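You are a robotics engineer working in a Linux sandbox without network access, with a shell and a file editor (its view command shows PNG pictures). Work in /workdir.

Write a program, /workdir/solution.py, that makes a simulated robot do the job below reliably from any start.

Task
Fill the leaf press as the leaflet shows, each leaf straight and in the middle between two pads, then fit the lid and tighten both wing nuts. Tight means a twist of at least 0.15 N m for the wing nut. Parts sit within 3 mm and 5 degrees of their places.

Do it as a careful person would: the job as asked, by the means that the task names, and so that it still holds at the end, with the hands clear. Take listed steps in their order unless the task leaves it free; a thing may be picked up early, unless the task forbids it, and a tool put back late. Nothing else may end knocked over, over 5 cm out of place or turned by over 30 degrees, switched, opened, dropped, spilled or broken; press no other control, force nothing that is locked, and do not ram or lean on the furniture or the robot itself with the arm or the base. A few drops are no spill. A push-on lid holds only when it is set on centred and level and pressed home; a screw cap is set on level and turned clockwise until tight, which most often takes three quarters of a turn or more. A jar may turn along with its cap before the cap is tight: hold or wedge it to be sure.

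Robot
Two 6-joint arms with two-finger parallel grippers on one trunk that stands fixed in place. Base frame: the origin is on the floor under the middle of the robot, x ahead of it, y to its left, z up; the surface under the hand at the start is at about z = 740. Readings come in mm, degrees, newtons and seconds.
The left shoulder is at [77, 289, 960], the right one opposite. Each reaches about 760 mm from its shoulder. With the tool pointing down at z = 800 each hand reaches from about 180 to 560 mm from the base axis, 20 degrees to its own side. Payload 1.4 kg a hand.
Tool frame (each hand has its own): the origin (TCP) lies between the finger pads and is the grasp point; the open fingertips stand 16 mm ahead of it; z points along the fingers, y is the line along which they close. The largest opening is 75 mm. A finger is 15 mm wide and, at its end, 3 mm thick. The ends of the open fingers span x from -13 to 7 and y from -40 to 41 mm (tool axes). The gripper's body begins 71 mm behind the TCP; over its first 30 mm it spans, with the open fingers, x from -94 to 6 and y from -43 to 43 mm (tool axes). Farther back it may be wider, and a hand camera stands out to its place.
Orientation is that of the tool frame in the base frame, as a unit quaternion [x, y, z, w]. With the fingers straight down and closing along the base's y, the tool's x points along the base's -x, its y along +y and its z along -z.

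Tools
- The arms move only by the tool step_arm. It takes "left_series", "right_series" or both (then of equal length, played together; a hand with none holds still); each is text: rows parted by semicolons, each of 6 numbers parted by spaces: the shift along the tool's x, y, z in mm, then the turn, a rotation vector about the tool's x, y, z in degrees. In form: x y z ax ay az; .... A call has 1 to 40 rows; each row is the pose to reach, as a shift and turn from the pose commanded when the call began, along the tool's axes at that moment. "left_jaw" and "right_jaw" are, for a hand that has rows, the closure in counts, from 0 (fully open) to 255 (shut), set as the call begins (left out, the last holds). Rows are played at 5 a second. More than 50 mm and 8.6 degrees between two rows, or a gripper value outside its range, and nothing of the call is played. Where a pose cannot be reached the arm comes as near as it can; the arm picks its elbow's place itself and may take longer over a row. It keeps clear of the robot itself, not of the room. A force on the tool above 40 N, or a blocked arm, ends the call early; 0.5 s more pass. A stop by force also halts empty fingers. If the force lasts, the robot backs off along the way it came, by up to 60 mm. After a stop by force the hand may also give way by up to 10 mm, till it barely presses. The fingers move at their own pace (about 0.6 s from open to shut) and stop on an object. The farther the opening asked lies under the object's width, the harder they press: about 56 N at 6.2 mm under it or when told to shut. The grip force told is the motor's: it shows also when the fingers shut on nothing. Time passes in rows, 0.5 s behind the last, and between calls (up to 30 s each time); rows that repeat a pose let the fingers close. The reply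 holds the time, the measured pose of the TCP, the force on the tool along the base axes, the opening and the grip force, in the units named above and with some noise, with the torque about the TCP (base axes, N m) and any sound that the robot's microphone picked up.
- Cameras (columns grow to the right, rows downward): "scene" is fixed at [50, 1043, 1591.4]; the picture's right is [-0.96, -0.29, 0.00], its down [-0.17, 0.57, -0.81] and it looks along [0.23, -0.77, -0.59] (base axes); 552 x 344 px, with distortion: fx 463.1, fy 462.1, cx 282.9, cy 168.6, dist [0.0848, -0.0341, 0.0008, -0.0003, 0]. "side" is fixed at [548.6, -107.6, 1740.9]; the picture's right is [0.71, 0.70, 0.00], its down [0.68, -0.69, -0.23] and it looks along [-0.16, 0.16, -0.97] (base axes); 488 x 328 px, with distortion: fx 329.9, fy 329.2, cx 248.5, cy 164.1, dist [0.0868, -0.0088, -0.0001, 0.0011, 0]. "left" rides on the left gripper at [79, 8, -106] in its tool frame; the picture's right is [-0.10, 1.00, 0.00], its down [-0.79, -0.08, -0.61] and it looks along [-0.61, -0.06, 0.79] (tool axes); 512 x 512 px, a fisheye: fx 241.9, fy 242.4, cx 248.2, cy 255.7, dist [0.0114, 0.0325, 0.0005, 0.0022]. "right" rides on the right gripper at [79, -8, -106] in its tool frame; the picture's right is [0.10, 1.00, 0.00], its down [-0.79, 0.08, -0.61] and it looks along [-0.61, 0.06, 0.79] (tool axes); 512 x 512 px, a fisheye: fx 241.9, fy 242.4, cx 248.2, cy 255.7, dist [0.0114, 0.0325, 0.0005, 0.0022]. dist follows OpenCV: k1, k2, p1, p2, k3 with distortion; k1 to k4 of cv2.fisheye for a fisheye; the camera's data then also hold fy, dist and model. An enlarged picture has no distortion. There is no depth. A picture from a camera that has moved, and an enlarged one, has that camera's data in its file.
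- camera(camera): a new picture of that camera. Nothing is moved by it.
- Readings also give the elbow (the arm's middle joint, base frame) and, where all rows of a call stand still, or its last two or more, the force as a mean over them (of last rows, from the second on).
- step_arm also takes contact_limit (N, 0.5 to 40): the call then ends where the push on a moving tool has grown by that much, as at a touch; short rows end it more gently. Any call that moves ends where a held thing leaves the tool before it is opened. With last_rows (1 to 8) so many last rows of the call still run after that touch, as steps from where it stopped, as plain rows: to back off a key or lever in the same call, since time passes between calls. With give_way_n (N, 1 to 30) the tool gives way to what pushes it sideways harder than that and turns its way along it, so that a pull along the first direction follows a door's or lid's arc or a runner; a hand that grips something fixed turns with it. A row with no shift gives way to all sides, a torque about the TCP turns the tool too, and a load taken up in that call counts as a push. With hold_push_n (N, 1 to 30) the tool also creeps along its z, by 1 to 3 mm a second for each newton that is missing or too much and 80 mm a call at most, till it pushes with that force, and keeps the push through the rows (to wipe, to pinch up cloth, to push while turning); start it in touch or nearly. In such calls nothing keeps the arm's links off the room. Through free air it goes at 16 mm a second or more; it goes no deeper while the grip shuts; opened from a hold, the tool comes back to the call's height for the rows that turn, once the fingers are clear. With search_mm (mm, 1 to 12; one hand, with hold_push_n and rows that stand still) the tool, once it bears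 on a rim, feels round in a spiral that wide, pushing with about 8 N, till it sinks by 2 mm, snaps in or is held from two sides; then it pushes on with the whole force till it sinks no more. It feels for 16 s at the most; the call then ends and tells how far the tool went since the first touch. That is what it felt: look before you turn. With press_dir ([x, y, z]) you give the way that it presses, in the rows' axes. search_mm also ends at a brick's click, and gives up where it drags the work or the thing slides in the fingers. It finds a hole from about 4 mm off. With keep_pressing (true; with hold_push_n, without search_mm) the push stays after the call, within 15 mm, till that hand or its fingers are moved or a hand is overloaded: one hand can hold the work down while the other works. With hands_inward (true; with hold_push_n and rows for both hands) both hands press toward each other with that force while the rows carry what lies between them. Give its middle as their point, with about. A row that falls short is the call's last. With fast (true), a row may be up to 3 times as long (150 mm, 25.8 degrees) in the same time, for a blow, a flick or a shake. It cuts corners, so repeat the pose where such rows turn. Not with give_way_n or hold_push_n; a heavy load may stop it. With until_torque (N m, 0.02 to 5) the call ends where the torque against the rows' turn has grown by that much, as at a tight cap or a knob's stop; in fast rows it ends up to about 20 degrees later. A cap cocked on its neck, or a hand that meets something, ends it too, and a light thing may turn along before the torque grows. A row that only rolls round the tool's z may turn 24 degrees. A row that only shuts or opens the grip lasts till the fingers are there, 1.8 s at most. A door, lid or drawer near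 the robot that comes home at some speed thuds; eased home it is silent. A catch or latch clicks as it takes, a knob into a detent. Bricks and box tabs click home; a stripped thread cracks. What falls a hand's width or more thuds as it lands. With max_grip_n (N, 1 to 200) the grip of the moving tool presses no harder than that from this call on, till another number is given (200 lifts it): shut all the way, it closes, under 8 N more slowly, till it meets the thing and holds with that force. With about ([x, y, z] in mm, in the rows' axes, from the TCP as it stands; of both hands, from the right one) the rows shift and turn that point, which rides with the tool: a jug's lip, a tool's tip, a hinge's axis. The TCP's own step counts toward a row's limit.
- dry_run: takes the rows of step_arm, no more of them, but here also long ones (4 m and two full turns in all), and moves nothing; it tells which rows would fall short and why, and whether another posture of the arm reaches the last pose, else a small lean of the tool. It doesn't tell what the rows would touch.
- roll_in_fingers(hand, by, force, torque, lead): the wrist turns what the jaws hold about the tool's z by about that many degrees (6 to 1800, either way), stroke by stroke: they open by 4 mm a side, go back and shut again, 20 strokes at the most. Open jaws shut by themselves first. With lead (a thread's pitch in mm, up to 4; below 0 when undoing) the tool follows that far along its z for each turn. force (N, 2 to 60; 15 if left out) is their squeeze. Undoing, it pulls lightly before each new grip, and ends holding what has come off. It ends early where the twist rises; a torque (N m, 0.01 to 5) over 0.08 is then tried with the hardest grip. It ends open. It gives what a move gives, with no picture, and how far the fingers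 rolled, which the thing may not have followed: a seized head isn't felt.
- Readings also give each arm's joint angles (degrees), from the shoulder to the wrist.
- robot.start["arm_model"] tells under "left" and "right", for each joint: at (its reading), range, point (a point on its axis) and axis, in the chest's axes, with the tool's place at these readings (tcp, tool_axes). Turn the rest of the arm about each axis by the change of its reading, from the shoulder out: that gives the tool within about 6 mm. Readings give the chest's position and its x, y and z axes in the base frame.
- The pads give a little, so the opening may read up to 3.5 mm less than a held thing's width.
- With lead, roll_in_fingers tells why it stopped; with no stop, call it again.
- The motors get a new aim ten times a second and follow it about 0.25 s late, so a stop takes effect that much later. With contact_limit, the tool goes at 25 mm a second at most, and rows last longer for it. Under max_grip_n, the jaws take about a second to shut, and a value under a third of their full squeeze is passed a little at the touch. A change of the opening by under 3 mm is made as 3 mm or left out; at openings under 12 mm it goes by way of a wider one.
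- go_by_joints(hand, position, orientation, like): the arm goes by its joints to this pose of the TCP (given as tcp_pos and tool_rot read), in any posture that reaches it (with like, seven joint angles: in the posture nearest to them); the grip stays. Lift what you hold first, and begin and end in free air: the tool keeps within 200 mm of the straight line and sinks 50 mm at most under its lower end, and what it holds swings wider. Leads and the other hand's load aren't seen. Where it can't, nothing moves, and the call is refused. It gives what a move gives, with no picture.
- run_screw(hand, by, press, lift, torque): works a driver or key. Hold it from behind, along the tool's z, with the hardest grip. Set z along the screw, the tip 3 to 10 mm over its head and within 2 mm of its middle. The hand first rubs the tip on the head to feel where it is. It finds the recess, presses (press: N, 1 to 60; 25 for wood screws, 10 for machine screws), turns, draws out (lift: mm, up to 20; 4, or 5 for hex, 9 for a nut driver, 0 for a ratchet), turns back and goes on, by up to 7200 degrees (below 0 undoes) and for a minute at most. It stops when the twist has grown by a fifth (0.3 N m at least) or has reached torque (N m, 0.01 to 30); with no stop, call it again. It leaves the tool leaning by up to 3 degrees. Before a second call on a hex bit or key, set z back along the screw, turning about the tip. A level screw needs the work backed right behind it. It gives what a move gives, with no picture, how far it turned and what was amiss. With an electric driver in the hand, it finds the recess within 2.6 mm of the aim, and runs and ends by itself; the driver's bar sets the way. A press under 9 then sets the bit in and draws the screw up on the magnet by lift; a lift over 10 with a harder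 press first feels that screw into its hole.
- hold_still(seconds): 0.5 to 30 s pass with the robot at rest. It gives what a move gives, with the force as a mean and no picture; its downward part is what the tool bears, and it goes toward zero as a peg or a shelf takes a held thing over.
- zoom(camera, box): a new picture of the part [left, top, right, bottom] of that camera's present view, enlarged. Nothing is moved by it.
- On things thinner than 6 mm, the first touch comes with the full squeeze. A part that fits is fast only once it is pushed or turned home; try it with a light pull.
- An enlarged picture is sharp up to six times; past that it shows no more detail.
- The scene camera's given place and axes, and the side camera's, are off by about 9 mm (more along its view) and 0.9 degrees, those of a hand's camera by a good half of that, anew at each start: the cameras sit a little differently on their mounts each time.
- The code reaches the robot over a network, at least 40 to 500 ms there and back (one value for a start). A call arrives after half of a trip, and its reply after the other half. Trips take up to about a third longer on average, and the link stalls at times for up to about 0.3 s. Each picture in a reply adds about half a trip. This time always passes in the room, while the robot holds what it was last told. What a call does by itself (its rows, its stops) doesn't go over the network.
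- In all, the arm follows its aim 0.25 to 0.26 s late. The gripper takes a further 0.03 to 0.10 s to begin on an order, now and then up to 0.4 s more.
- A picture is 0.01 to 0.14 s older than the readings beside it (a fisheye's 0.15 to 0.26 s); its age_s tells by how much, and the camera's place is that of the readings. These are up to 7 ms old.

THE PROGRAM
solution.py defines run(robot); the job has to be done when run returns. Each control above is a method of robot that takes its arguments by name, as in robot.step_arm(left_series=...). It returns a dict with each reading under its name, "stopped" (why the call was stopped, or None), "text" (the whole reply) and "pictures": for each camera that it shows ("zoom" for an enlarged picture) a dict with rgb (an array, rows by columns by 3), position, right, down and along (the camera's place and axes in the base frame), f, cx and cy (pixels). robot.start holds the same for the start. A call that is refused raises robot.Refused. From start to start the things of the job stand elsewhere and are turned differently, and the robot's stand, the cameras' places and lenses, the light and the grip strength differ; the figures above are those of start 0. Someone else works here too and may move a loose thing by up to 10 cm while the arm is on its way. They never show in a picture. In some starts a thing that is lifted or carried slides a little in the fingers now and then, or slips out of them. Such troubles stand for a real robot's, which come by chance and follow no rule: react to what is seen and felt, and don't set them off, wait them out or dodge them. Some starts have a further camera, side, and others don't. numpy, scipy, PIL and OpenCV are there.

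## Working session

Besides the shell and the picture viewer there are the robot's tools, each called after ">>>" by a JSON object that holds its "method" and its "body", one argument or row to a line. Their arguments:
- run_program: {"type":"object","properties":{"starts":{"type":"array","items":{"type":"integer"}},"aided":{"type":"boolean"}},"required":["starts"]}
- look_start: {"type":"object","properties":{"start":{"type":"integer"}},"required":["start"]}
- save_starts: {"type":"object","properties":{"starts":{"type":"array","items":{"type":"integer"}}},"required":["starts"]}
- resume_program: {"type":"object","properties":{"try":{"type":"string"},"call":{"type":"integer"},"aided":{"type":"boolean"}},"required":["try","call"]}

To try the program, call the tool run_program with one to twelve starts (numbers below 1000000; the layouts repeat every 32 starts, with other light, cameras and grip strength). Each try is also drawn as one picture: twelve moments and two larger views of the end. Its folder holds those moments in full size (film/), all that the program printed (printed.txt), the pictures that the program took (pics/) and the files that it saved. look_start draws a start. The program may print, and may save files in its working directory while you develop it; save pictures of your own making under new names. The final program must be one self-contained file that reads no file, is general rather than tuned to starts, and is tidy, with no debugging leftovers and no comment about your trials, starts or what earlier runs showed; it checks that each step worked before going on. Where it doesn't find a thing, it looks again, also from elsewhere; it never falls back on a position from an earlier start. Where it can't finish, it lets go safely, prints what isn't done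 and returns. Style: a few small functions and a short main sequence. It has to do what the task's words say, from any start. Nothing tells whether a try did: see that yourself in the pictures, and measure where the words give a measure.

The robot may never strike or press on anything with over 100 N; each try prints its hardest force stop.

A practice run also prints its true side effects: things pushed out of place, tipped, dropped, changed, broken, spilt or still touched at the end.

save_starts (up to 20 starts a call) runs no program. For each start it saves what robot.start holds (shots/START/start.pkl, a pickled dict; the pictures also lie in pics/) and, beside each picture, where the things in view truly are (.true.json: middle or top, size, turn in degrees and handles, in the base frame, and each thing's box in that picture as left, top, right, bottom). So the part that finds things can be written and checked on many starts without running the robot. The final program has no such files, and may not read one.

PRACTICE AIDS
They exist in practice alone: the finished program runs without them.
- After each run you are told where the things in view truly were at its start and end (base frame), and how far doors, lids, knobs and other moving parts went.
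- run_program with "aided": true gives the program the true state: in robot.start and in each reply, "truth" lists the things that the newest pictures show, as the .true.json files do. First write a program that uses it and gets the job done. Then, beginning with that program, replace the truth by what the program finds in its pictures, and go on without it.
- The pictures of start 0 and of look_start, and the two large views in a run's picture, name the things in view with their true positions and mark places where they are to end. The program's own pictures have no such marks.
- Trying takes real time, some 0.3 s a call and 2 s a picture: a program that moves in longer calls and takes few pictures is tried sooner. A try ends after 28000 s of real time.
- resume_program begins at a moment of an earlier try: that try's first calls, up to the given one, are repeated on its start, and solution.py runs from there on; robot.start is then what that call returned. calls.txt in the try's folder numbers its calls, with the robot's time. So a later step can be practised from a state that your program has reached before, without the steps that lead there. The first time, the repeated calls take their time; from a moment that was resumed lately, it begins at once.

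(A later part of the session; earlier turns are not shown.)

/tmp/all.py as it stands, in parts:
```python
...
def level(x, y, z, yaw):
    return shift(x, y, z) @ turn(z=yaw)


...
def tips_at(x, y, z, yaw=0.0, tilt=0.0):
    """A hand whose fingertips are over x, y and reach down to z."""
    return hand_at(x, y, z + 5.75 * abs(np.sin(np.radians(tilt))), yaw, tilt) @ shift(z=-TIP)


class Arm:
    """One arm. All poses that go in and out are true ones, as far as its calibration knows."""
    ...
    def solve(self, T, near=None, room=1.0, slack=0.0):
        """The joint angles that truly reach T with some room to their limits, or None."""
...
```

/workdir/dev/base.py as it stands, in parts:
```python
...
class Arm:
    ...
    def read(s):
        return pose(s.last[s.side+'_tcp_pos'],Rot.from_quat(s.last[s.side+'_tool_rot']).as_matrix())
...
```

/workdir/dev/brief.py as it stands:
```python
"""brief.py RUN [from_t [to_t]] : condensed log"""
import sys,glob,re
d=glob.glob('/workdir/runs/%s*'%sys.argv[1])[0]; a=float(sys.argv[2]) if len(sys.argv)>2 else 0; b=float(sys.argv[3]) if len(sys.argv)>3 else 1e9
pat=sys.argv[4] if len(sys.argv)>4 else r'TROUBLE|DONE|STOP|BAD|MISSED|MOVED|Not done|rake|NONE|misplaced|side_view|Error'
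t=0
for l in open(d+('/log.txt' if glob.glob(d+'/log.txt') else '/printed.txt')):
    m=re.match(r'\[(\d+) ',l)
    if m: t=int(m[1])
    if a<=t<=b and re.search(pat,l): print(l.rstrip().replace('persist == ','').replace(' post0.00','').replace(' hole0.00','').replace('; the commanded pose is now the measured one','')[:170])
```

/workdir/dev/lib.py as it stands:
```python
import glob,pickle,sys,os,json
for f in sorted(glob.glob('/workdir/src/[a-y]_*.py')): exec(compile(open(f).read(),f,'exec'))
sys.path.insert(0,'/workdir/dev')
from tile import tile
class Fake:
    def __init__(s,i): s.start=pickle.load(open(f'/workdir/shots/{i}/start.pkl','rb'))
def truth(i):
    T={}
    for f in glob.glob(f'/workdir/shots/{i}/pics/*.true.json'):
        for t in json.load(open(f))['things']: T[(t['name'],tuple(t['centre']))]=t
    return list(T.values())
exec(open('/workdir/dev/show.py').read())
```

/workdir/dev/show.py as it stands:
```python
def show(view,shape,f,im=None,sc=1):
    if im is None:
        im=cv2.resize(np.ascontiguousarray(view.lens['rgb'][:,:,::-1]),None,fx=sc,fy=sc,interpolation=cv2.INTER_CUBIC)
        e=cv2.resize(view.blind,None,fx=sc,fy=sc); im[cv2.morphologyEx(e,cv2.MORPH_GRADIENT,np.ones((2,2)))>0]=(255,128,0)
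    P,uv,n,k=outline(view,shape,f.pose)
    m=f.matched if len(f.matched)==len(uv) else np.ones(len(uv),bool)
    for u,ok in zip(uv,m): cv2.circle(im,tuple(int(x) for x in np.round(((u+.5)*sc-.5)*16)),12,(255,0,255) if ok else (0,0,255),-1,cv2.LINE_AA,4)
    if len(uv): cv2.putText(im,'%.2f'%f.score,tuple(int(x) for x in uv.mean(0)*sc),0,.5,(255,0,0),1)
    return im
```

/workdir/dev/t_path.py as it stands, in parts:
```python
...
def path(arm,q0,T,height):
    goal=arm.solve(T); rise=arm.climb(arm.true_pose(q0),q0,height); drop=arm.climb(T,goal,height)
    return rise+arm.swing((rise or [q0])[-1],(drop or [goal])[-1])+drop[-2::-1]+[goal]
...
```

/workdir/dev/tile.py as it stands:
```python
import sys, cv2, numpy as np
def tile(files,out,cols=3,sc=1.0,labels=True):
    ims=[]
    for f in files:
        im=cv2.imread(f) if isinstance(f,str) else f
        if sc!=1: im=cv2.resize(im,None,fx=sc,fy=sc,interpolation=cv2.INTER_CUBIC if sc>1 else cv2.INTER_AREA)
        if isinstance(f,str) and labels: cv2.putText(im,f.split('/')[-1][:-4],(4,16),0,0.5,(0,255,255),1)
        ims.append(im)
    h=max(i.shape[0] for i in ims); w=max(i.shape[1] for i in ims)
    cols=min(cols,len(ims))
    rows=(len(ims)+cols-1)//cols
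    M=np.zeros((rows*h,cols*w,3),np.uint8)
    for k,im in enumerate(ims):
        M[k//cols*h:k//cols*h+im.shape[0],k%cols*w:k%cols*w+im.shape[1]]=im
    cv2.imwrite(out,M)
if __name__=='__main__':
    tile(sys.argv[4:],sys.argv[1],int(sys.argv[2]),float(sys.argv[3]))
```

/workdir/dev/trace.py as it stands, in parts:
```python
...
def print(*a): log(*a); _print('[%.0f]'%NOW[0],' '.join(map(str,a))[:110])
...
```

View /workdir/view/t1.png

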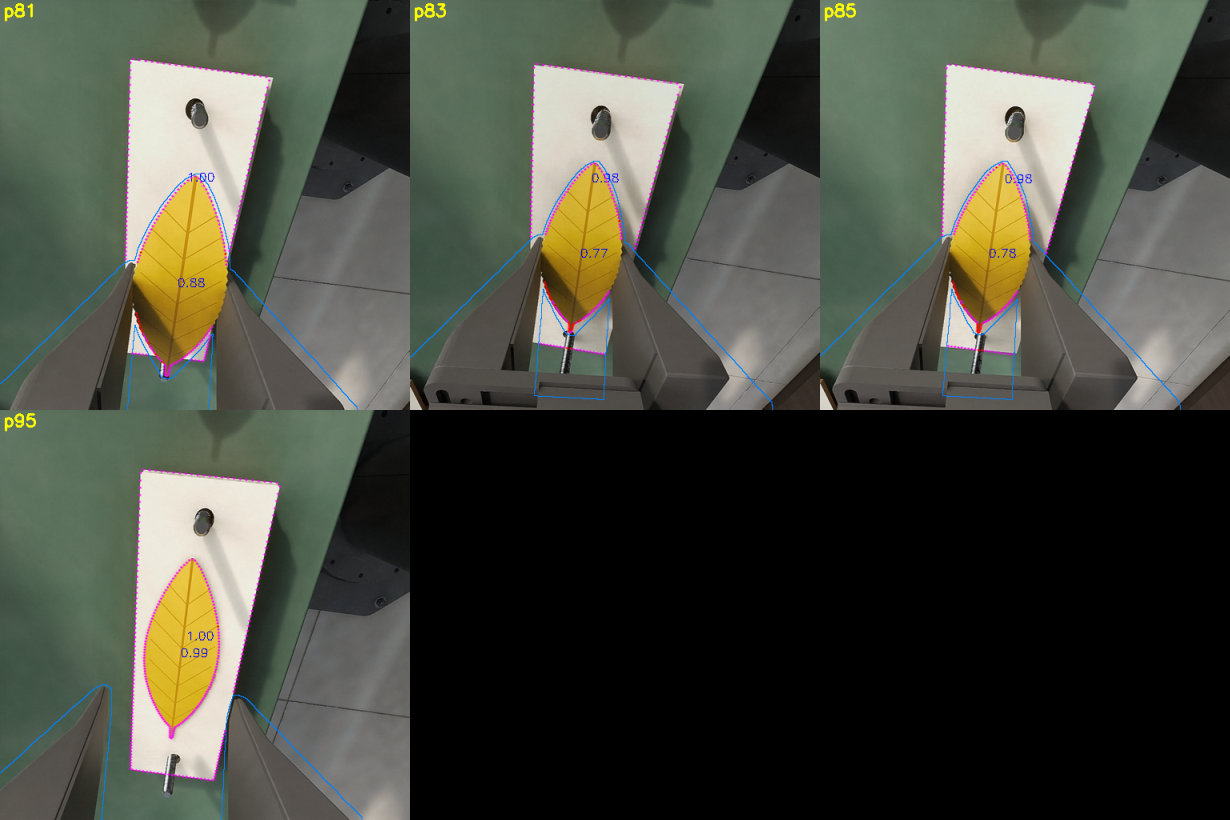

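View /workdir/view/t.png

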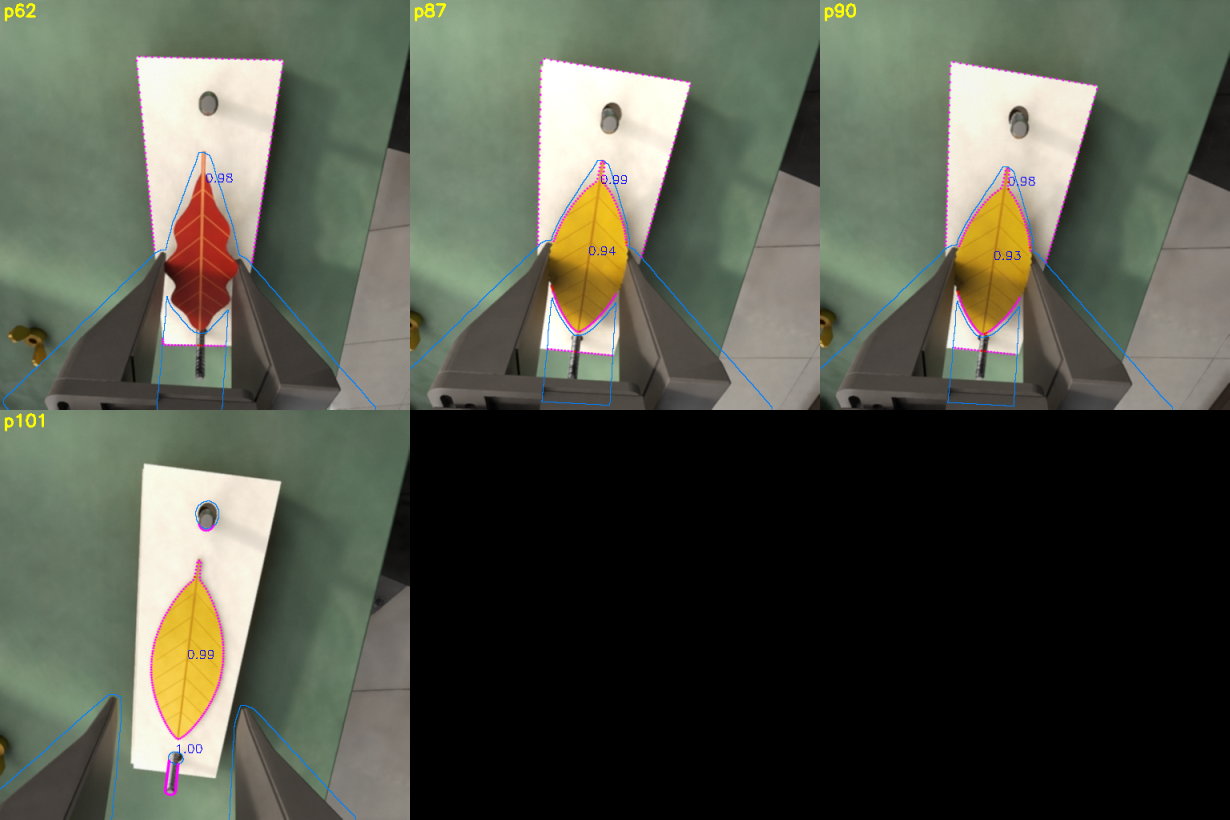

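```bash
cd /workdir; python3 dev/brief.py 025_start29 590 1500 'lid|TROUBLE|rake|Not done' | head -60; echo; python3 dev/brief.py 025_start8 660 1000 'lid|TROUBLE|rake|Not done' | head -50
```

```text
[621 p118] sight right lid (668.0 -118.0 748.0 y132.0 t0.0) -> (677.0 -114.2 741.8 y132.7 t14.5) s1.00 r0.05 hole1.00
[621 p118] plan_move lid (677.0 -114.2 741.8 y132.7 t14.5) NONE
[621 p118] plan_move lid (677.0 -114.2 741.8 y132.7 t14.5) NONE
[627 p119] sight right lid (677.0 -114.2 741.8 y132.7 t14.5) -> (675.8 -113.8 738.5 y132.5 t14.7) s0.99 r0.09 hole0.92
[636 p119] rake lid (677.0 -114.2 741.8 y132.7 t14.5) -> (605.7 -178.0 738.5 y132.5 t14.7)
[640 p120] sight right lid (605.7 -178.0 738.5 y132.5 t14.7) -> None s0.04 r0.96 hole0.04
[647 p123] sight right lid (664.0 -118.0 748.0 y132.0 t0.0) -> (678.6 -112.7 734.7 y132.8 t0.0) s0.99 r0.07 hole1.00
[647 p123] plan_move lid (678.6 -112.7 734.7 y132.8 t0.0) NONE
[647 p123] plan_move lid (678.6 -112.7 734.7 y132.8 t0.0) NONE
[652 p124] sight right lid (678.6 -112.7 734.7 y132.8 t0.0) -> (677.0 -112.8 731.6 y132.7 t0.0) s0.97 r0.11 hole1.00
[661 p124] rake lid (678.6 -112.7 734.7 y132.8 t0.0) -> (607.2 -177.2 731.6 y132.7 t0.0)
[665 p125] sight right lid (607.2 -177.2 731.6 y132.7 t0.0) -> None s0.05 r0.96 hole0.08
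[671 p128] sight right lid (664.0 -118.0 748.0 y132.0 t0.0) -> (678.1 -113.2 734.8 y133.2 t0.0) s0.99 r0.06 hole1.00
[671 p128] plan_move lid (678.1 -113.2 734.8 y133.2 t0.0) NONE
[671 p128] plan_move lid (678.1 -113.2 734.8 y133.2 t0.0) NONE
[677 p129] sight right lid (678.1 -113.2 734.8 y133.2 t0.0) -> (676.1 -113.3 731.7 y133.0 t0.0) s1.00 r0.09 hole1.00
[686 p129] rake lid (678.1 -113.2 734.8 y133.2 t0.0) -> (606.6 -178.0 731.7 y133.0 t0.0)
[690 p130] sight right lid (606.6 -178.0 731.7 y133.0 t0.0) -> None s0.04 r0.97
[696 p133] sight right lid (664.0 -118.0 748.0 y132.0 t0.0) -> (678.0 -111.9 734.6 y133.2 t0.0) s0.99 r0.07 hole1.00
[696 p133] plan_move lid (678.0 -111.9 734.6 y133.2 t0.0) NONE
[696 p133] plan_move lid (678.0 -111.9 734.6 y133.2 t0.0) NONE
[702 p134] sight right lid (678.0 -111.9 734.6 y133.2 t0.0) -> (676.3 -113.1 731.7 y133.0 t0.0) s0.99 r0.09 hole1.00
[711 p134] rake lid (678.0 -111.9 734.6 y133.2 t0.0) -> (606.8 -177.9 731.7 y133.0 t0.0)
[715 p135] sight right lid (606.8 -177.9 731.7 y133.0 t0.0) -> None s0.04 r0.97 hole0.12
[721 p138] sight right lid (666.0 -118.0 748.0 y132.0 t0.0) -> (678.3 -112.4 735.1 y133.1 t0.0) s0.99 r0.06 hole1.00
[721 p138] plan_move lid (678.3 -112.4 735.1 y133.1 t0.0) NONE
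[721 p138] plan_move lid (678.3 -112.4 735.1 y133.1 t0.0) NONE
[727 p139] sight right lid (678.3 -112.4 735.1 y133.1 t0.0) -> (676.6 -112.8 731.8 y132.9 t0.0) s0.99 r0.09 hole1.00
[737 p139] rake lid (678.3 -112.4 735.1 y133.1 t0.0) -> (607.0 -177.4 731.8 y132.9 t0.0)
[740 p140] sight right lid (607.0 -177.4 731.8 y132.9 t0.0) -> None s0.04 r0.96 hole0.08
[747 p143] sight right lid (664.0 -118.0 748.0 y132.0 t0.0) -> (678.3 -112.4 734.8 y133.1 t0.0) s0.99 r0.06 hole1.00
[747 p143] plan_move lid (678.3 -112.4 734.8 y133.1 t0.0) NONE
[747 p143] plan_move lid (678.3 -112.4 734.8 y133.1 t0.0) NONE
[752 p144] sight right lid (678.3 -112.4 734.8 y133.1 t0.0) -> (676.6 -113.1 732.0 y132.9 t0.0) s0.99 r0.09 hole1.00
[762 p144] rake lid (678.3 -112.4 734.8 y133.1 t0.0) -> (607.0 -177.7 732.0 y132.9 t0.0)
[766 p145] sight right lid (607.0 -177.7 732.0 y132.9 t0.0) -> None s0.05 r0.95 hole0.08
[772 p148] sight right lid (666.0 -120.0 748.0 y132.0 t0.0) -> (678.6 -113.1 734.9 y133.1 t0.0) s0.99 r0.07 hole1.00
[772 p148] plan_move lid (678.6 -113.1 734.9 y133.1 t0.0) NONE
[772 p148] plan_move lid (678.6 -113.1 734.9 y133.1 t0.0) NONE
[777 p149] sight right lid (678.6 -113.1 734.9 y133.1 t0.0) -> (676.5 -112.9 731.6 y132.9 t0.0) s0.99 r0.10 hole1.00
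[787 p149] rake lid (678.6 -113.1 734.9 y133.1 t0.0) -> (606.9 -177.5 731.6 y132.9 t0.0)
[787 p149] TROUBLE in fetch : the lid cannot be picked up
[787 p149] Trying again, because the lid cannot be picked up.
[797 p152] sight right lid (666.0 -118.0 748.0 y132.0 t0.0) -> (678.6 -112.4 735.4 y133.1 t0.0) s0.99 r0.06 hole1.00
[797 p152] plan_move lid (678.6 -112.4 735.4 y133.1 t0.0) NONE
[797 p152] plan_move lid (678.6 -112.4 735.4 y133.1 t0.0) NONE
[802 p153] sight right lid (678.6 -112.4 735.4 y133.1 t0.0) -> (676.7 -113.4 731.4 y132.9 t0.0) s1.00 r0.08 hole1.00
[812 p153] rake lid (678.6 -112.4 735.4 y133.1 t0.0) -> (607.2 -178.1 731.4 y132.9 t0.0)
[816 p154] sight right lid (607.2 -178.1 731.4 y132.9 t0.0) -> None s0.04 r0.96 hole0.08
[822 p157] sight right lid (664.0 -118.0 748.0 y132.0 t0.0) -> (678.6 -112.5 734.7 y133.2 t0.0) s0.99 r0.07 hole1.00
[822 p157] plan_move lid (678.6 -112.5 734.7 y133.2 t0.0) NONE
[822 p157] plan_move lid (678.6 -112.5 734.7 y133.2 t0.0) NONE
[828 p158] sight right lid (678.6 -112.5 734.7 y133.2 t0.0) -> (676.8 -113.3 732.1 y132.9 t0.0) s0.99 r0.09 hole1.00
[837 p158] rake lid (678.6 -112.5 734.7 y133.2 t0.0) -> (607.2 -178.0 732.1 y132.9 t0.0)
[841 p159] sight right lid (607.2 -178.0 732.1 y132.9 t0.0) -> None s0.05 r0.96 hole0.12
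[848 p162] sight right lid (666.0 -118.0 748.0 y132.0 t0.0) -> (676.6 -113.6 735.0 y133.0 t0.0) s0.99 r0.06 hole1.00
[848 p162] plan_move lid (676.6 -113.6 735.0 y133.0 t0.0) NONE
[848 p162] plan_move lid (676.6 -113.6 735.0 y133.0 t0.0) NONE
[853 p163] sight right lid (676.6 -113.6 735.0 y133.0 t0.0) -> (677.8 -112.6 732.3 y133.0 t0.0) s0.99 r0.09 hole1.00
[862 p163] rake lid (676.6 -113.6 735.0 y133.0 t0.0) -> (608.3 -177.4 732.3 y133.0 t0.0)

[711 p135] sight right lid (280.0 -262.0 748.0 y96.0 t0.0) -> None s0.70 r0.33
[711 p136] sight right lid (640.0 -96.0 748.0 y108.0 t0.0) -> (662.3 -85.6 741.6 y120.2 t17.7) s0.96 r0.10 hole0.75
[711 p136] plan_move lid (662.3 -85.6 741.6 y120.2 t17.7) NONE
[711 p136] plan_move lid (662.3 -85.6 741.6 y120.2 t17.7) NONE
[717 p137] sight right lid (662.3 -85.6 741.6 y120.2 t17.7) -> None s0.90 r0.18 hole0.12
[717 p137] rake lid (662.3 -85.6 741.6 y120.2 t17.7) -> None
[723 p139] sight right lid (640.0 -94.0 748.0 y108.0 t0.0) -> (662.0 -84.5 741.4 y120.4 t17.7) s0.98 r0.09 hole0.83
[723 p139] plan_move lid (662.0 -84.5 741.4 y120.4 t17.7) NONE
[723 p139] plan_move lid (662.0 -84.5 741.4 y120.4 t17.7) NONE
[728 p140] sight right lid (662.0 -84.5 741.4 y120.4 t17.7) -> None s0.90 r0.17 hole0.12
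[728 p140] rake lid (662.0 -84.5 741.4 y120.4 t17.7) -> None
[733 p142] sight right lid (652.0 -88.0 748.0 y120.0 t0.0) -> (661.2 -86.2 744.5 y120.2 t17.8) s0.99 r0.09 hole0.92
[733 p142] plan_move lid (661.2 -86.2 744.5 y120.2 t17.8) NONE
[733 p142] plan_move lid (661.2 -86.2 744.5 y120.2 t17.8) NONE
[740 p143] sight right lid (661.2 -86.2 744.5 y120.2 t17.8) -> None s0.90 r0.18 hole0.12
[740 p143] rake lid (661.2 -86.2 744.5 y120.2 t17.8) -> None
[745 p145] sight right lid (624.0 -96.0 748.0 y90.0 t0.0) -> (661.3 -85.3 742.4 y120.2 t17.7) s1.00 r0.08 hole1.00
[745 p145] plan_move lid (661.3 -85.3 742.4 y120.2 t17.7) NONE
[745 p145] plan_move lid (661.3 -85.3 742.4 y120.2 t17.7) NONE
[751 p146] sight right lid (661.3 -85.3 742.4 y120.2 t17.7) -> None s0.90 r0.18 hole0.12
[751 p146] rake lid (661.3 -85.3 742.4 y120.2 t17.7) -> None
[756 p148] sight right lid (280.0 -262.0 748.0 y96.0 t0.0) -> None s0.65 r0.38
[756 p149] sight right lid (640.0 -94.0 748.0 y108.0 t0.0) -> (661.3 -85.5 743.4 y120.2 t17.8) s1.00 r0.08 hole1.00
[756 p149] plan_move lid (661.3 -85.5 743.4 y120.2 t17.8) NONE
[756 p149] plan_move lid (661.3 -85.5 743.4 y120.2 t17.8) NONE
[762 p150] sight right lid (661.3 -85.5 743.4 y120.2 t17.8) -> None s0.91 r0.16 hole0.17
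[762 p150] rake lid (661.3 -85.5 743.4 y120.2 t17.8) -> None
[768 p152] sight right lid (280.0 -264.0 748.0 y96.0 t0.0) -> None s0.63 r0.40
[768 p153] sight right lid (650.0 -88.0 748.0 y120.0 t0.0) -> (661.5 -85.3 743.3 y120.3 t17.7) s1.00 r0.08 hole1.00
[768 p153] plan_move lid (661.5 -85.3 743.3 y120.3 t17.7) NONE
[768 p153] plan_move lid (661.5 -85.3 743.3 y120.3 t17.7) NONE
[774 p154] sight right lid (661.5 -85.3 743.3 y120.3 t17.7) -> (657.2 -87.9 747.0 y120.0 t18.3) s0.92 r0.17 hole0.38
[784 p154] rake lid (661.5 -85.3 743.3 y120.3 t17.7) -> (574.9 -135.4 747.0 y120.0 t18.3)
[788 p155] sight right lid (574.9 -135.4 747.0 y120.0 t18.3) -> None s0.19 r0.82
[790 p157] sight right lid (640.0 -94.0 748.0 y102.0 t0.0) -> (661.7 -85.4 744.0 y115.1 t17.2) s1.00 r0.08 hole1.00
[790 p157] plan_move lid (661.7 -85.4 744.0 y115.1 t17.2) NONE
[790 p157] plan_move lid (661.7 -85.4 744.0 y115.1 t17.2) NONE
[797 p158] sight right lid (661.7 -85.4 744.0 y115.1 t17.2) -> (659.5 -88.3 747.3 y114.9 t17.7) s0.97 r0.12 hole0.71
[806 p158] rake lid (661.7 -85.4 744.0 y115.1 t17.2) -> (573.4 -128.4 747.3 y114.9 t17.7)
[806 p158] TROUBLE in fetch : the lid cannot be picked up
[806 p158] Trying again, because the lid cannot be picked up.
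[813 p160] sight right lid (628.0 -98.0 748.0 y90.0 t0.0) -> (655.5 -90.1 743.3 y108.4 t19.5) s0.99 r0.07 hole0.92
[813 p160] plan_move lid (655.5 -90.1 743.3 y108.4 t19.5) NONE
[813 p160] plan_move lid (655.5 -90.1 743.3 y108.4 t19.5) NONE
[819 p161] sight right lid (655.5 -90.1 743.3 y108.4 t19.5) -> (650.5 -93.1 748.6 y107.8 t20.1) s0.92 r0.16 hole0.33
[829 p161] rake lid (655.5 -90.1 743.3 y108.4 t19.5) -> (560.1 -122.2 748.6 y107.8 t20.1)
[832 p162] sight right lid (560.1 -122.2 748.6 y107.8 t20.1) -> None s0.20 r0.81
[835 p164] sight right lid (280.0 -264.0 748.0 y96.0 t0.0) -> None s0.65 r0.38
[835 p165] sight right lid (618.0 -102.0 748.0 y90.0 t0.0) -> (636.6 -97.7 749.2 y100.2 t7.6) s1.00 r0.06 hole1.00
[835 p165] plan_move lid (636.6 -97.7 749.2 y100.2 t7.6) NONE
```

```bash
cd /workdir; cat > /tmp/t.py <<'E'
exec(open('/workdir/dev/lib.py').read())
for i in list(range(32))+list(range(32,52)):
    if not os.path.exists(f'shots/{i}'): continue
    T=truth(i); l=[t for t in T if t['name']=='press lid']; r=[t for t in T if t['name']=='leaf rest']
    if not l: print(i,'no lid'); continue
    c=np.array(l[0]['centre']); d=np.hypot(c[0]-60,c[1]+300); b=np.degrees(np.arctan2(c[1]+300,c[0]-60))
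    lf=[t for t in T if 'leaflet' in t['name']]
    print(i,c,'yaw',l[0]['yaw'],'tilt',l[0].get('tilt'),'dist %.0f bearing %.0f'%(d,b),'rest',r[0]['centre'] if r else None, 'rel',(inv(level(*r[0]['centre'],r[0]['yaw']))@level(*c,0))[:2,3].round() if r else None)
E
python3 /tmp/t.py
```

```text
0 [ 514. -156.  758.] yaw -108.0 tilt 0 dist 476 bearing 18 rest [393.0, -117.0, 746.0] rel [ -0. 127.]
1 [526. -78. 758.] yaw -91.0 tilt 0 dist 516 bearing 25 rest [399.0, -76.0, 746.0] rel [ -0. 127.]
2 [ 547. -253.  758.] yaw -103.0 tilt 0 dist 489 bearing 6 rest [423.0, -225.0, 746.0] rel [ -1. 127.]
3 [561. -43. 758.] yaw 123.0 tilt 6 dist 563 bearing 27 rest None rel None
4 [ 630. -208.  758.] yaw -90.0 tilt 0 dist 577 bearing 9 rest [503.0, -207.0, 746.0] rel [  1. 127.]
5 [607. -68. 757.] yaw 107.0 tilt 8 dist 594 bearing 23 rest [493.0, -56.0, 746.0] rel [ 35. 109.]
6 [599. -36. 757.] yaw 80.0 tilt 7 dist 600 bearing 26 rest [461.0, -73.0, 746.0] rel [-42. 137.]
7 [ 615. -118.  758.] yaw -91.0 tilt 0 dist 584 bearing 18 rest [487.0, -115.0, 746.0] rel [  1. 128.]
8 [662. -93. 754.] yaw 119.0 tilt 18 dist 637 bearing 19 rest [507.0, -172.0, 746.0] rel [-48. 167.]
9 [468.  16. 756.] yaw -102.0 tilt 7 dist 516 bearing 38 rest [348.0, -33.0, 746.0] rel [-47. 121.]
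10 [ 555. -132.  758.] yaw -77.0 tilt 8 dist 523 bearing 19 rest [409.0, -117.0, 746.0] rel [ 35. 142.]
11 [528. -84. 758.] yaw -84.0 tilt 0 dist 515 bearing 25 rest [401.0, -97.0, 746.0] rel [  0. 128.]
12 [ 542. -118.  759.] yaw -26.0 tilt 1 dist 515 bearing 21 rest [429.0, -118.0, 746.0] rel [-22. 111.]
13 [561.  20. 757.] yaw -3.0 tilt 21 dist 594 bearing 33 rest [452.0, -18.0, 746.0] rel [-38. 109.]
14 [ 556. -202.  758.] yaw -117.0 tilt 0 dist 506 bearing 11 rest [443.0, -143.0, 746.0] rel [  1. 127.]
15 [512. -34. 758.] yaw -101.0 tilt 0 dist 524 bearing 30 rest [395.0, -29.0, 746.0] rel [ 29. 113.]
16 [ 592. -177.  758.] yaw -86.0 tilt 0 dist 546 bearing 13 rest [440.0, -154.0, 746.0] rel [ 26. 152.]
17 [621. -45. 758.] yaw 127.0 tilt 8 dist 616 bearing 24 rest [505.0, -107.0, 746.0] rel [-34. 127.]
18 [ 530. -123.  758.] yaw -97.0 tilt 0 dist 502 bearing 21 rest [403.0, -107.0, 746.0] rel [  0. 128.]
19 [463. -88. 757.] yaw 77.0 tilt 8 dist 455 bearing 28 rest [351.0, -48.0, 746.0] rel [ 36. 113.]
20 [541. -72. 758.] yaw -93.0 tilt 0 dist 532 bearing 25 rest [413.0, -64.0, 746.0] rel [  1. 128.]
21 [481. -99. 758.] yaw -83.0 tilt 0 dist 467 bearing 26 rest [355.0, -115.0, 746.0] rel [ -1. 127.]
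22 [ 584. -105.  758.] yaw -94.0 tilt 0 dist 559 bearing 20 rest [457.0, -97.0, 746.0] rel [ -1. 127.]
23 [ 548. -125.  758.] yaw -96.0 tilt 0 dist 518 bearing 20 rest [421.0, -111.0, 746.0] rel [  1. 128.]
24 [581.  -2. 758.] yaw -82.0 tilt 0 dist 600 bearing 30 rest [454.0, -20.0, 746.0] rel [ -0. 128.]
25 [ 621. -128.  758.] yaw -71.0 tilt 0 dist 587 bearing 17 rest [501.0, -170.0, 746.0] rel [ -1. 127.]
26 [ 635. -169.  758.] yaw -114.0 tilt 0 dist 590 bearing 13 rest [506.0, -116.0, 746.0] rel [ 27. 137.]
27 [505. -43. 759.] yaw 164.0 tilt 1 dist 514 bearing 30 rest [393.0, -58.0, 746.0] rel [-25. 110.]
28 [589. -67. 758.] yaw -90.0 tilt 0 dist 578 bearing 24 rest [462.0, -68.0, 746.0] rel [ -1. 127.]
29 [ 675. -109.  752.] yaw -47.0 tilt 13 dist 644 bearing 17 rest [502.0, -177.0, 746.0] rel [-43. 181.]
30 [ 572. -146.  758.] yaw -79.0 tilt 0 dist 535 bearing 17 rest [447.0, -170.0, 746.0] rel [  0. 127.]
31 [577. -13. 758.] yaw -93.0 tilt 0 dist 591 bearing 29 rest [428.0, -42.0, 746.0] rel [ -3. 152.]
32 [ 514. -156.  758.] yaw -108.0 tilt 0 dist 476 bearing 18 rest [393.0, -117.0, 746.0] rel [ -0. 127.]
33 [526. -78. 758.] yaw -91.0 tilt 0 dist 516 bearing 25 rest [399.0, -76.0, 746.0] rel [ -0. 127.]
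34 [ 547. -253.  758.] yaw -103.0 tilt 0 dist 489 bearing 6 rest [423.0, -225.0, 746.0] rel [ -1. 127.]
35 [561. -44. 758.] yaw 123.0 tilt 6 dist 563 bearing 27 rest [461.0, 7.0, 746.0] rel [ 29. 108.]
36 [ 630. -208.  758.] yaw -90.0 tilt 0 dist 577 bearing 9 rest [503.0, -207.0, 746.0] rel [  1. 127.]
37 [607. -68. 757.] yaw 107.0 tilt 8 dist 594 bearing 23 rest [493.0, -56.0, 746.0] rel [ 35. 109.]
38 [599. -36. 757.] yaw 80.0 tilt 7 dist 600 bearing 26 rest [461.0, -74.0, 746.0] rel [-43. 137.]
39 [ 615. -118.  758.] yaw -91.0 tilt 0 dist 584 bearing 18 rest [487.0, -115.0, 746.0] rel [  1. 128.]
40 [662. -93. 754.] yaw 119.0 tilt 18 dist 637 bearing 19 rest [507.0, -172.0, 746.0] rel [-48. 167.]
41 [468.  16. 756.] yaw -102.0 tilt 7 dist 516 bearing 38 rest [348.0, -33.0, 746.0] rel [-47. 121.]
42 [ 555. -132.  758.] yaw -77.0 tilt 8 dist 523 bearing 19 rest [409.0, -117.0, 746.0] rel [ 35. 142.]
43 [528. -84. 758.] yaw -84.0 tilt 0 dist 515 bearing 25 rest [401.0, -97.0, 746.0] rel [  0. 128.]
44 [ 542. -118.  759.] yaw -26.0 tilt 1 dist 515 bearing 21 rest [429.0, -118.0, 746.0] rel [-22. 111.]
45 [561.  20. 757.] yaw -3.0 tilt 21 dist 594 bearing 33 rest [452.0, -18.0, 746.0] rel [-38. 109.]
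46 [ 556. -202.  758.] yaw -117.0 tilt 0 dist 506 bearing 11 rest [443.0, -143.0, 746.0] rel [  1. 127.]
47 [512. -33. 758.] yaw -101.0 tilt 0 dist 525 bearing 31 rest [395.0, -29.0, 746.0] rel [ 28. 114.]
48 [ 592. -177.  758.] yaw -86.0 tilt 0 dist 546 bearing 13 rest [440.0, -154.0, 746.0] rel [ 26. 152.]
49 [621. -45. 758.] yaw 127.0 tilt 8 dist 616 bearing 24 rest [505.0, -107.0, 746.0] rel [-34. 127.]
50 [ 530. -124.  758.] yaw -97.0 tilt 0 dist 502 bearing 21 rest [403.0, -108.0, 746.0] rel [  0. 128.]
51 [463. -88. 757.] yaw 77.0 tilt 8 dist 455 bearing 28 rest [351.0, -48.0, 746.0] rel [ 36. 113.]
```

```bash
cd /workdir; cat > /tmp/t.py <<'E'
exec(open('/workdir/dev/lib.py').read())
a=Arm(Fake(29),'right')
print('max reach of the fingertips at z=743 by heading and tilt (reaches / room .4)')
for th in (0,15,30,45,60,75,90):
    row=[]
    for tilt in (20,30,38,45,48,52):
        best=[0,0]
        for k,room in enumerate((1.25,.4)):
            lo,hi=450,760
            while hi-lo>2:
                r=(lo+hi)/2
                ok=a.solve(tips_at(60+r*np.cos(.3),-300+r*np.sin(.3),743,np.degrees(.3)+th,tilt),room=room) is not None
                lo,hi=(r,hi) if ok else (lo,r)
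            best[k]=lo
        row.append('%d/%d'%tuple(best))
    print(th,row)
print(a.limits)
E
python3 /tmp/t.py; python3 dev/fits.py 025_start8 135 137 136 ; cp view/t.png view/t1.png;  python3 dev/fits.py 025_start29 118 119 124
```

```text
max reach of the fingertips at z=743 by heading and tilt (reaches / room .4)
0 ['579/580', '624/625', '658/659', '684/686', '695/697', '709/710']
15 ['578/579', '620/621', '653/654', '680/681', '690/692', '703/705']
30 ['573/574', '612/613', '641/642', '664/665', '674/675', '686/687']
45 ['566/567', '596/597', '619/620', '638/640', '646/648', '657/658']
60 ['555/557', '575/577', '590/591', '602/603', '607/608', '613/614']
75 ['544/545', '551/552', '556/557', '557/560', '558/560', '557/560']
90 ['531/533', '526/528', '520/521', '510/511', '505/506', '496/498']
[[-148.  -88.    2.  -88.    2. -118.]
 [ 173.  118.  175.   88.  178.  118.]]
```

View /workdir/view/t1.png

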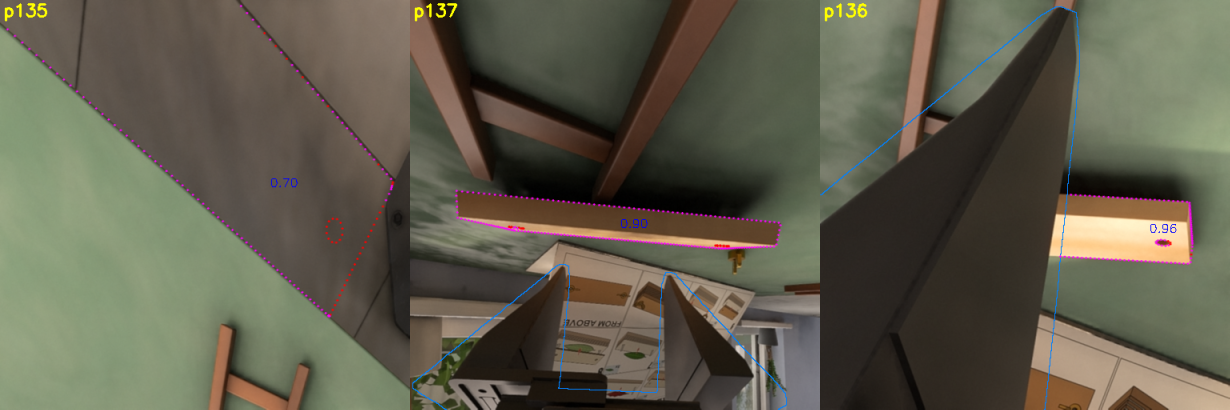

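View /workdir/view/t.png

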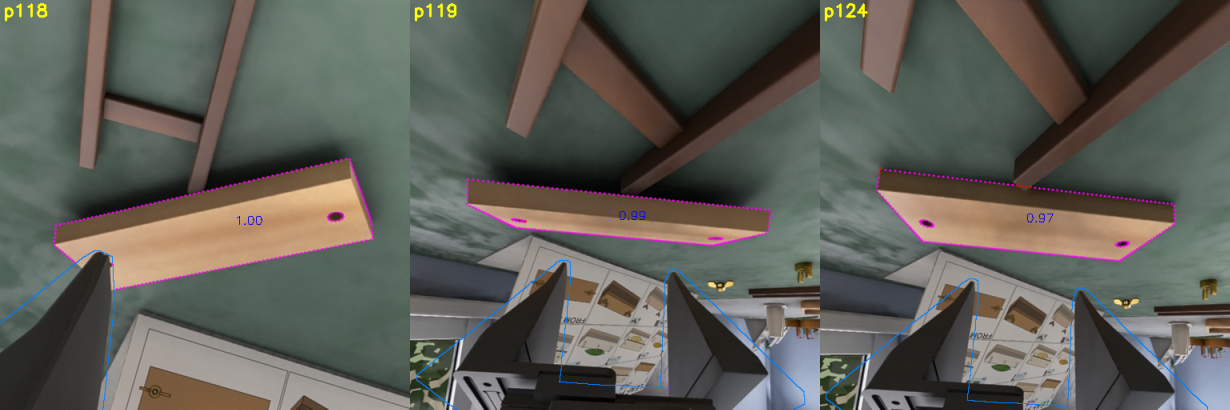

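```bash
cd /workdir; python3 dev/brief.py 025_start6 760 960 'lid|TROUBLE|rake|Not done|measure_load|side_view' | head -40; echo; python3 dev/brief.py 025_start8 835 1000 'lid|TROUBLE|rake|Not done|measure_load|side_view' | head -40; echo;  python3 dev/brief.py 025_start0 680 1000 'lid|TROUBLE|rake|Not done|measure_load|side_view|STOP' | head -70
```

```text
[762 p134] side_view_error [ 1.4  1.  -0.7  0.2]
[764 p135] measure_load [-0.01 -0.   -0.02 -0.14 -0.03 -0.  ] w55.6 s0.98 r0.08 hole0.96
[772 p136] measure_load [-0.02 -0.    0.04  0.04  0.01  0.03] w55.6 s0.99 r0.07 hole0.92
[786 p139] sight right lid (586.0 -58.0 748.0 y84.0 t0.0) -> (593.6 -49.9 745.2 y78.8 t7.3) s1.00 r0.04 hole1.00
[786 p139] plan_move lid (593.6 -49.9 745.2 y78.8 t7.3) NONE
[786 p139] plan_move lid (593.6 -49.9 745.2 y78.8 t7.3) right at-11 tilt45 -> (470.0 -200.0 740.0 y0.0 t0.0)
[792 p140] sight right lid (593.6 -49.9 745.2 y78.8 t7.3) -> (595.0 -48.2 748.3 y78.3 t7.5) s0.99 r0.07 hole0.92
[800 p140] pick lid w55.4
[802 p141] measure_load [ 0.45  0.77  0.16  0.04  0.04 -0.04] w55.4 s0.88 r0.19 hole0.21
[816 p142] sight right lid (470.0 -200.0 740.0 y0.0 t0.0) -> (470.9 -198.0 736.5 y0.6 t0.0) s0.97 r0.06 hole0.96
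[816 p142] plan_move lid (470.9 -198.0 736.5 y0.6 t0.0) right at0 tilt0 -> (319.3 81.2 778.9 y90.0 t0.0)
[828 p144] sight right lid (470.9 -198.0 736.5 y0.6 t0.0) -> (470.6 -198.3 736.7 y0.5 t0.0) s1.00 r0.06 hole1.00
[837 p144] pick lid w55.4
[839 p145] measure_load [-0.39  0.34  0.85 -0.11  0.66  0.03] w55.4 s0.99 r0.07 hole0.92
[845 p146] side_view_error [-1.6  1.2 -0.5  0.2]
[847 p147] measure_load [ 0.1  -0.02  0.03 -0.1   0.09 -0.02] w55.4 s0.97 r0.11 hole0.79
[863 p148] measure_load [-0.29 -0.    0.1  -0.08 -0.21 -0.02] w55.4 s0.98 r0.09 hole0.88
[869 p149] misplaced lid OK [-1.66  0.41  1.08  0.13 -0.12 -0.1 ] s0.99 r0.08
[869 p149] DONE add_layer lid call 436 cpu 44

[835 p164] sight right lid (280.0 -264.0 748.0 y96.0 t0.0) -> None s0.65 r0.38
[835 p165] sight right lid (618.0 -102.0 748.0 y90.0 t0.0) -> (636.6 -97.7 749.2 y100.2 t7.6) s1.00 r0.06 hole1.00
[835 p165] plan_move lid (636.6 -97.7 749.2 y100.2 t7.6) NONE
[835 p165] plan_move lid (636.6 -97.7 749.2 y100.2 t7.6) NONE
[842 p166] sight right lid (636.6 -97.7 749.2 y100.2 t7.6) -> (636.5 -99.8 750.7 y99.5 t7.8) s1.00 r0.11 hole1.00
[851 p166] rake lid (636.6 -97.7 749.2 y100.2 t7.6) -> (542.8 -115.6 750.7 y99.5 t7.8)
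[855 p167] sight right lid (542.8 -115.6 750.7 y99.5 t7.8) -> (542.5 -109.7 747.7 y93.2 t6.7) s0.99 r0.08 hole1.00
[855 p167] plan_move lid (542.5 -109.7 747.7 y93.2 t6.7) right at-5 tilt20 -> (365.4 12.0 778.7 y90.1 t0.0)
[865 p169] sight right lid (542.5 -109.7 747.7 y93.2 t6.7) -> (542.0 -108.3 747.9 y93.2 t7.0) s1.00 r0.07 hole0.96
[873 p169] pick lid w55.6
[875 p170] measure_load [ 0.67  3.02 -0.28  0.36 -0.03 -0.37] w55.6 s1.00 r0.08 hole1.00
[880 p171] side_view_error [-1.2  0.  -0.3  0.1]
[882 p172] measure_load [ 0.18  0.   -0.18  0.08 -0.07  0.02] w55.6 s0.92 r0.18 hole0.75
[897 p173] measure_load [-0.1   0.04  0.1   0.02  0.06 -0.03] w55.6 s0.95 r0.12 hole0.71
[902 p174] misplaced lid OK [-0.73  0.89  0.27  0.11 -0.09  0.02] s0.96 r0.12 hole0.89
[902 p174] DONE add_layer lid call 490 cpu 60
[963 p181] measure_load [ 0.31 -0.22 -2.62 -0.26 -0.41 -0.27] w13.9 s1.00 r0.12
[970 p183] measure_load [-0.19 -0.02  0.34 -0.06 -0.11  0.07] w13.9 s1.00 r0.10

[694 p120] measure_load [ 0.15  1.33  0.52  0.41 -0.69  0.23] w55.3 s0.97 r0.08 hole0.92
[703 p121] side_view_error [ 0.9 -0.5 -0.9 -0.3]
[706 p122] measure_load [ 0.05 -0.01 -4.1  -0.22 -0.74 -0.01] w55.3 s0.95 r0.12 hole0.96
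[719 p123] measure_load [-0.03  0.01  0.04 -0.2   0.    0.02] w55.3 s0.95 r0.11 hole0.96
[734 p126] sight right lid (524.0 -144.0 748.0 y78.0 t0.0) -> (524.2 -144.3 751.8 y74.3 t0.0) s1.00 r0.04 hole1.00
[734 p126] plan_move lid (524.2 -144.3 751.8 y74.3 t0.0) right at0 tilt0 -> (423.7 30.5 778.2 y89.9 t0.0)
[746 p128] sight right lid (524.2 -144.3 751.8 y74.3 t0.0) -> (525.0 -142.6 750.7 y74.2 t0.0) s0.99 r0.08 hole0.92
[756 p128] pick lid w55.6
[757 p129] measure_load [-0.23  0.78  1.68  0.08  0.21 -0.52] w55.6 s1.00 r0.07 hole1.00
[762 p130] side_view_error [-0.1  0.5 -0.4 -0.2]
[765 p131] TROUBLE in measure_load : the right hand does not hold the part as it should
[778 p133] sight right lid (520.0 -140.0 748.0 y78.0 t0.0) -> (521.7 -138.9 752.4 y74.7 t0.0) s1.00 r0.04 hole1.00
[778 p133] plan_move lid (521.7 -138.9 752.4 y74.7 t0.0) right at0 tilt0 -> (424.9 30.6 778.4 y90.3 t0.0)
[790 p135] sight right lid (521.7 -138.9 752.4 y74.7 t0.0) -> (521.3 -136.0 750.9 y74.7 t0.0) s1.00 r0.07 hole0.96
[799 p135] pick lid w55.6
[802 p135] note right STOP stopped in row 4 (right hand): the held thing left the tool
[802 p135] TROUBLE in fetch : the right arm was stopped as it rose: stopped in row 4 (right hand): the held thing left the tool
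[813 p137] sight right lid (524.0 -140.0 748.0 y78.0 t0.0) -> (525.9 -138.8 752.3 y75.5 t0.0) s1.00 r0.04 hole1.00
[813 p137] plan_move lid (525.9 -138.8 752.3 y75.5 t0.0) right at0 tilt0 -> (423.8 30.7 777.9 y90.2 t0.0)
[825 p139] sight right lid (525.9 -138.8 752.3 y75.5 t0.0) -> (527.5 -137.8 751.2 y75.4 t0.0) s1.00 r0.06 hole1.00
[834 p139] pick lid w55.6
[835 p140] measure_load [-1.7  -0.15  0.27  0.    0.18 -0.2 ] w55.6 s1.00 r0.06 hole1.00
[840 p141] side_view_error [-0.4  0.6 -0.7  0. ]
[843 p142] measure_load [-0.02 -0.02 -3.36 -0.15 -1.97  0.08] w55.6 s0.79 r0.29 hole0.38
[843 p142] TROUBLE in thread_on : the right hand cannot reach its aim
[856 p144] sight right lid (524.0 -140.0 748.0 y78.0 t0.0) -> (524.9 -139.9 752.5 y76.0 t0.0) s1.00 r0.04 hole1.00
[856 p144] plan_move lid (524.9 -139.9 752.5 y76.0 t0.0) right at0 tilt0 -> (425.0 31.1 778.5 y90.2 t0.0)
[868 p146] sight right lid (524.9 -139.9 752.5 y76.0 t0.0) -> (523.3 -140.2 749.1 y75.8 t0.0) s1.00 r0.07 hole0.96
[874 p146] pick lid w55.6
[876 p147] measure_load [ 0.17  0.37  1.8  -0.05  0.46 -0.06] w55.6 s1.00 r0.06 hole1.00
[881 p148] side_view_error [-0.4  0.6 -0.2  0.1]
[884 p149] measure_load [-0.55 -0.08 -2.31 -0.96 -0.92 -0.03] w55.6 s0.80 r0.28 hole0.46
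[900 p150] measure_load [ 0.67  0.05  0.    0.99 -0.6  -0.01] w55.6 s0.96 r0.13 hole0.88
[906 p151] misplaced lid OK [-2.04 -0.99  2.08 -0.05 -0.73 -0.18] s0.90 r0.17 hole0.50
[906 p151] DONE add_layer lid call 456 cpu 40
```

```bash
cd /workdir; python3 dev/fits.py 025_start0 131 142 149 151; cp view/t.png view/t1.png; python3 dev/brief.py 025_start0 906 1200 '.' | grep -v sight_press | head -60
```

```text
[906 p151] misplaced lid OK [-2.04 -0.99  2.08 -0.05 -0.73 -0.18] s0.90 r0.17 hole0.50
[906 p151] DONE add_layer lid call 456 cpu 40
[915 p153] sight_nut left [379.43 -66.06] -> None
[915 p154] sight_nut left [398.3  286.55] -> None
[915 p155] sight_nut left [419.9 139.2] -> (418.9 138.9 743.7 y88.7 t0.7)
[925 p156] sight_nut left [418.98 138.82] -> None
[925 p156] grip_nut left rel0 tilt0 MOVED
[933 p157] sight_nut left [418.98 138.82] -> (416.9 139.3 742.4 y88.6 t0.8)
[938 p158] sight_nut left [417.04 139.2 ] -> None
[938 p158] grip_nut left rel0 tilt0 MOVED
[946 p159] sight_nut left [417.04 139.2 ] -> (417.2 139.4 742.3 y88.7 t0.8)
[952 p160] sight_nut left [417.32 139.32] -> None
[952 p160] grip_nut left rel0 tilt0 MOVED
[959 p161] sight_nut left [417.32 139.32] -> (416.9 139.4 742.4 y88.7 t0.9)
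[965 p162] sight_nut left [417.07 139.29] -> None
[965 p162] grip_nut left rel0 tilt0 MOVED
[973 p163] sight_nut left [417.07 139.29] -> (417.1 139.7 742.4 y88.6 t0.9)
[978 p164] sight_nut left [417.18 139.56] -> None
[978 p164] grip_nut left rel0 tilt0 MOVED
[986 p165] sight_nut left [417.18 139.56] -> (417.2 139.5 742.8 y88.6 t0.8)
[991 p166] sight_nut left [417.28 139.42] -> None
[991 p166] grip_nut left rel0 tilt0 MOVED
[999 p167] sight_nut left [417.28 139.42] -> (416.9 139.5 742.2 y88.7 t0.8)
[1005 p168] sight_nut left [417.03 139.42] -> None
[1005 p168] grip_nut left rel0 tilt0 MOVED
[1012 p169] sight_nut left [417.03 139.42] -> (417.0 139.5 742.0 y88.7 t0.9)
[1018 p170] sight_nut left [417.15 139.37] -> None
[1018 p170] grip_nut left rel0 tilt0 MOVED
[1026 p171] sight_nut left [417.15 139.37] -> (416.9 139.2 742.4 y88.6 t0.8)
[1031 p172] sight_nut left [416.99 139.16] -> None
[1031 p172] grip_nut left rel0 tilt0 MOVED
[1031 p172] TROUBLE in fetch_nut : no wing nut can be taken by its hub
[1031 p172] Trying again, because no wing nut can be taken by its hub.
[1041 p174] sight_nut left [399.31 286.46] -> None
[1041 p175] sight_nut left [420.1  139.21] -> (419.0 138.7 744.2 y88.6 t0.7)
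[1049 p176] sight_nut left [419.14 138.61] -> None
[1049 p176] grip_nut left rel0 tilt0 MOVED
[1057 p177] sight_nut left [419.14 138.61] -> (416.9 139.5 742.7 y88.7 t0.8)
[1062 p178] sight_nut left [417.03 139.43] -> None
[1062 p178] grip_nut left rel0 tilt0 MOVED
[1070 p179] sight_nut left [417.03 139.43] -> (417.2 139.4 742.5 y88.7 t0.8)
[1076 p180] sight_nut left [417.3 139.3] -> None
[1076 p180] grip_nut left rel0 tilt0 MOVED
[1084 p181] sight_nut left [417.3 139.3] -> (416.6 139.8 742.8 y88.6 t0.8)
[1089 p182] sight_nut left [416.74 139.68] -> None
[1089 p182] grip_nut left rel0 tilt0 MOVED
[1097 p183] sight_nut left [416.74 139.68] -> (416.7 139.3 742.4 y88.7 t0.8)
[1103 p184] sight_nut left [416.78 139.2 ] -> None
[1103 p184] grip_nut left rel0 tilt0 MOVED
[1110 p185] sight_nut left [416.78 139.2 ] -> (417.1 139.1 742.1 y88.6 t0.9)
[1116 p186] sight_nut left [417.2  138.98] -> None
[1116 p186] grip_nut left rel0 tilt0 MOVED
[1124 p187] sight_nut left [417.2  138.98] -> (417.4 138.9 742.6 y88.7 t0.8)
[1129 p188] sight_nut left [417.53 138.87] -> None
[1129 p188] grip_nut left rel0 tilt0 MOVED
[1137 p189] sight_nut left [417.53 138.87] -> (417.0 139.6 742.4 y88.6 t0.8)
[1142 p190] sight_nut left [417.16 139.56] -> None
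[1142 p190] grip_nut left rel0 tilt0 MOVED
[1150 p191] sight_nut left [417.16 139.56] -> (416.9 139.7 742.5 y88.7 t1.0)
[1156 p192] sight_nut left [417.02 139.64] -> None
```

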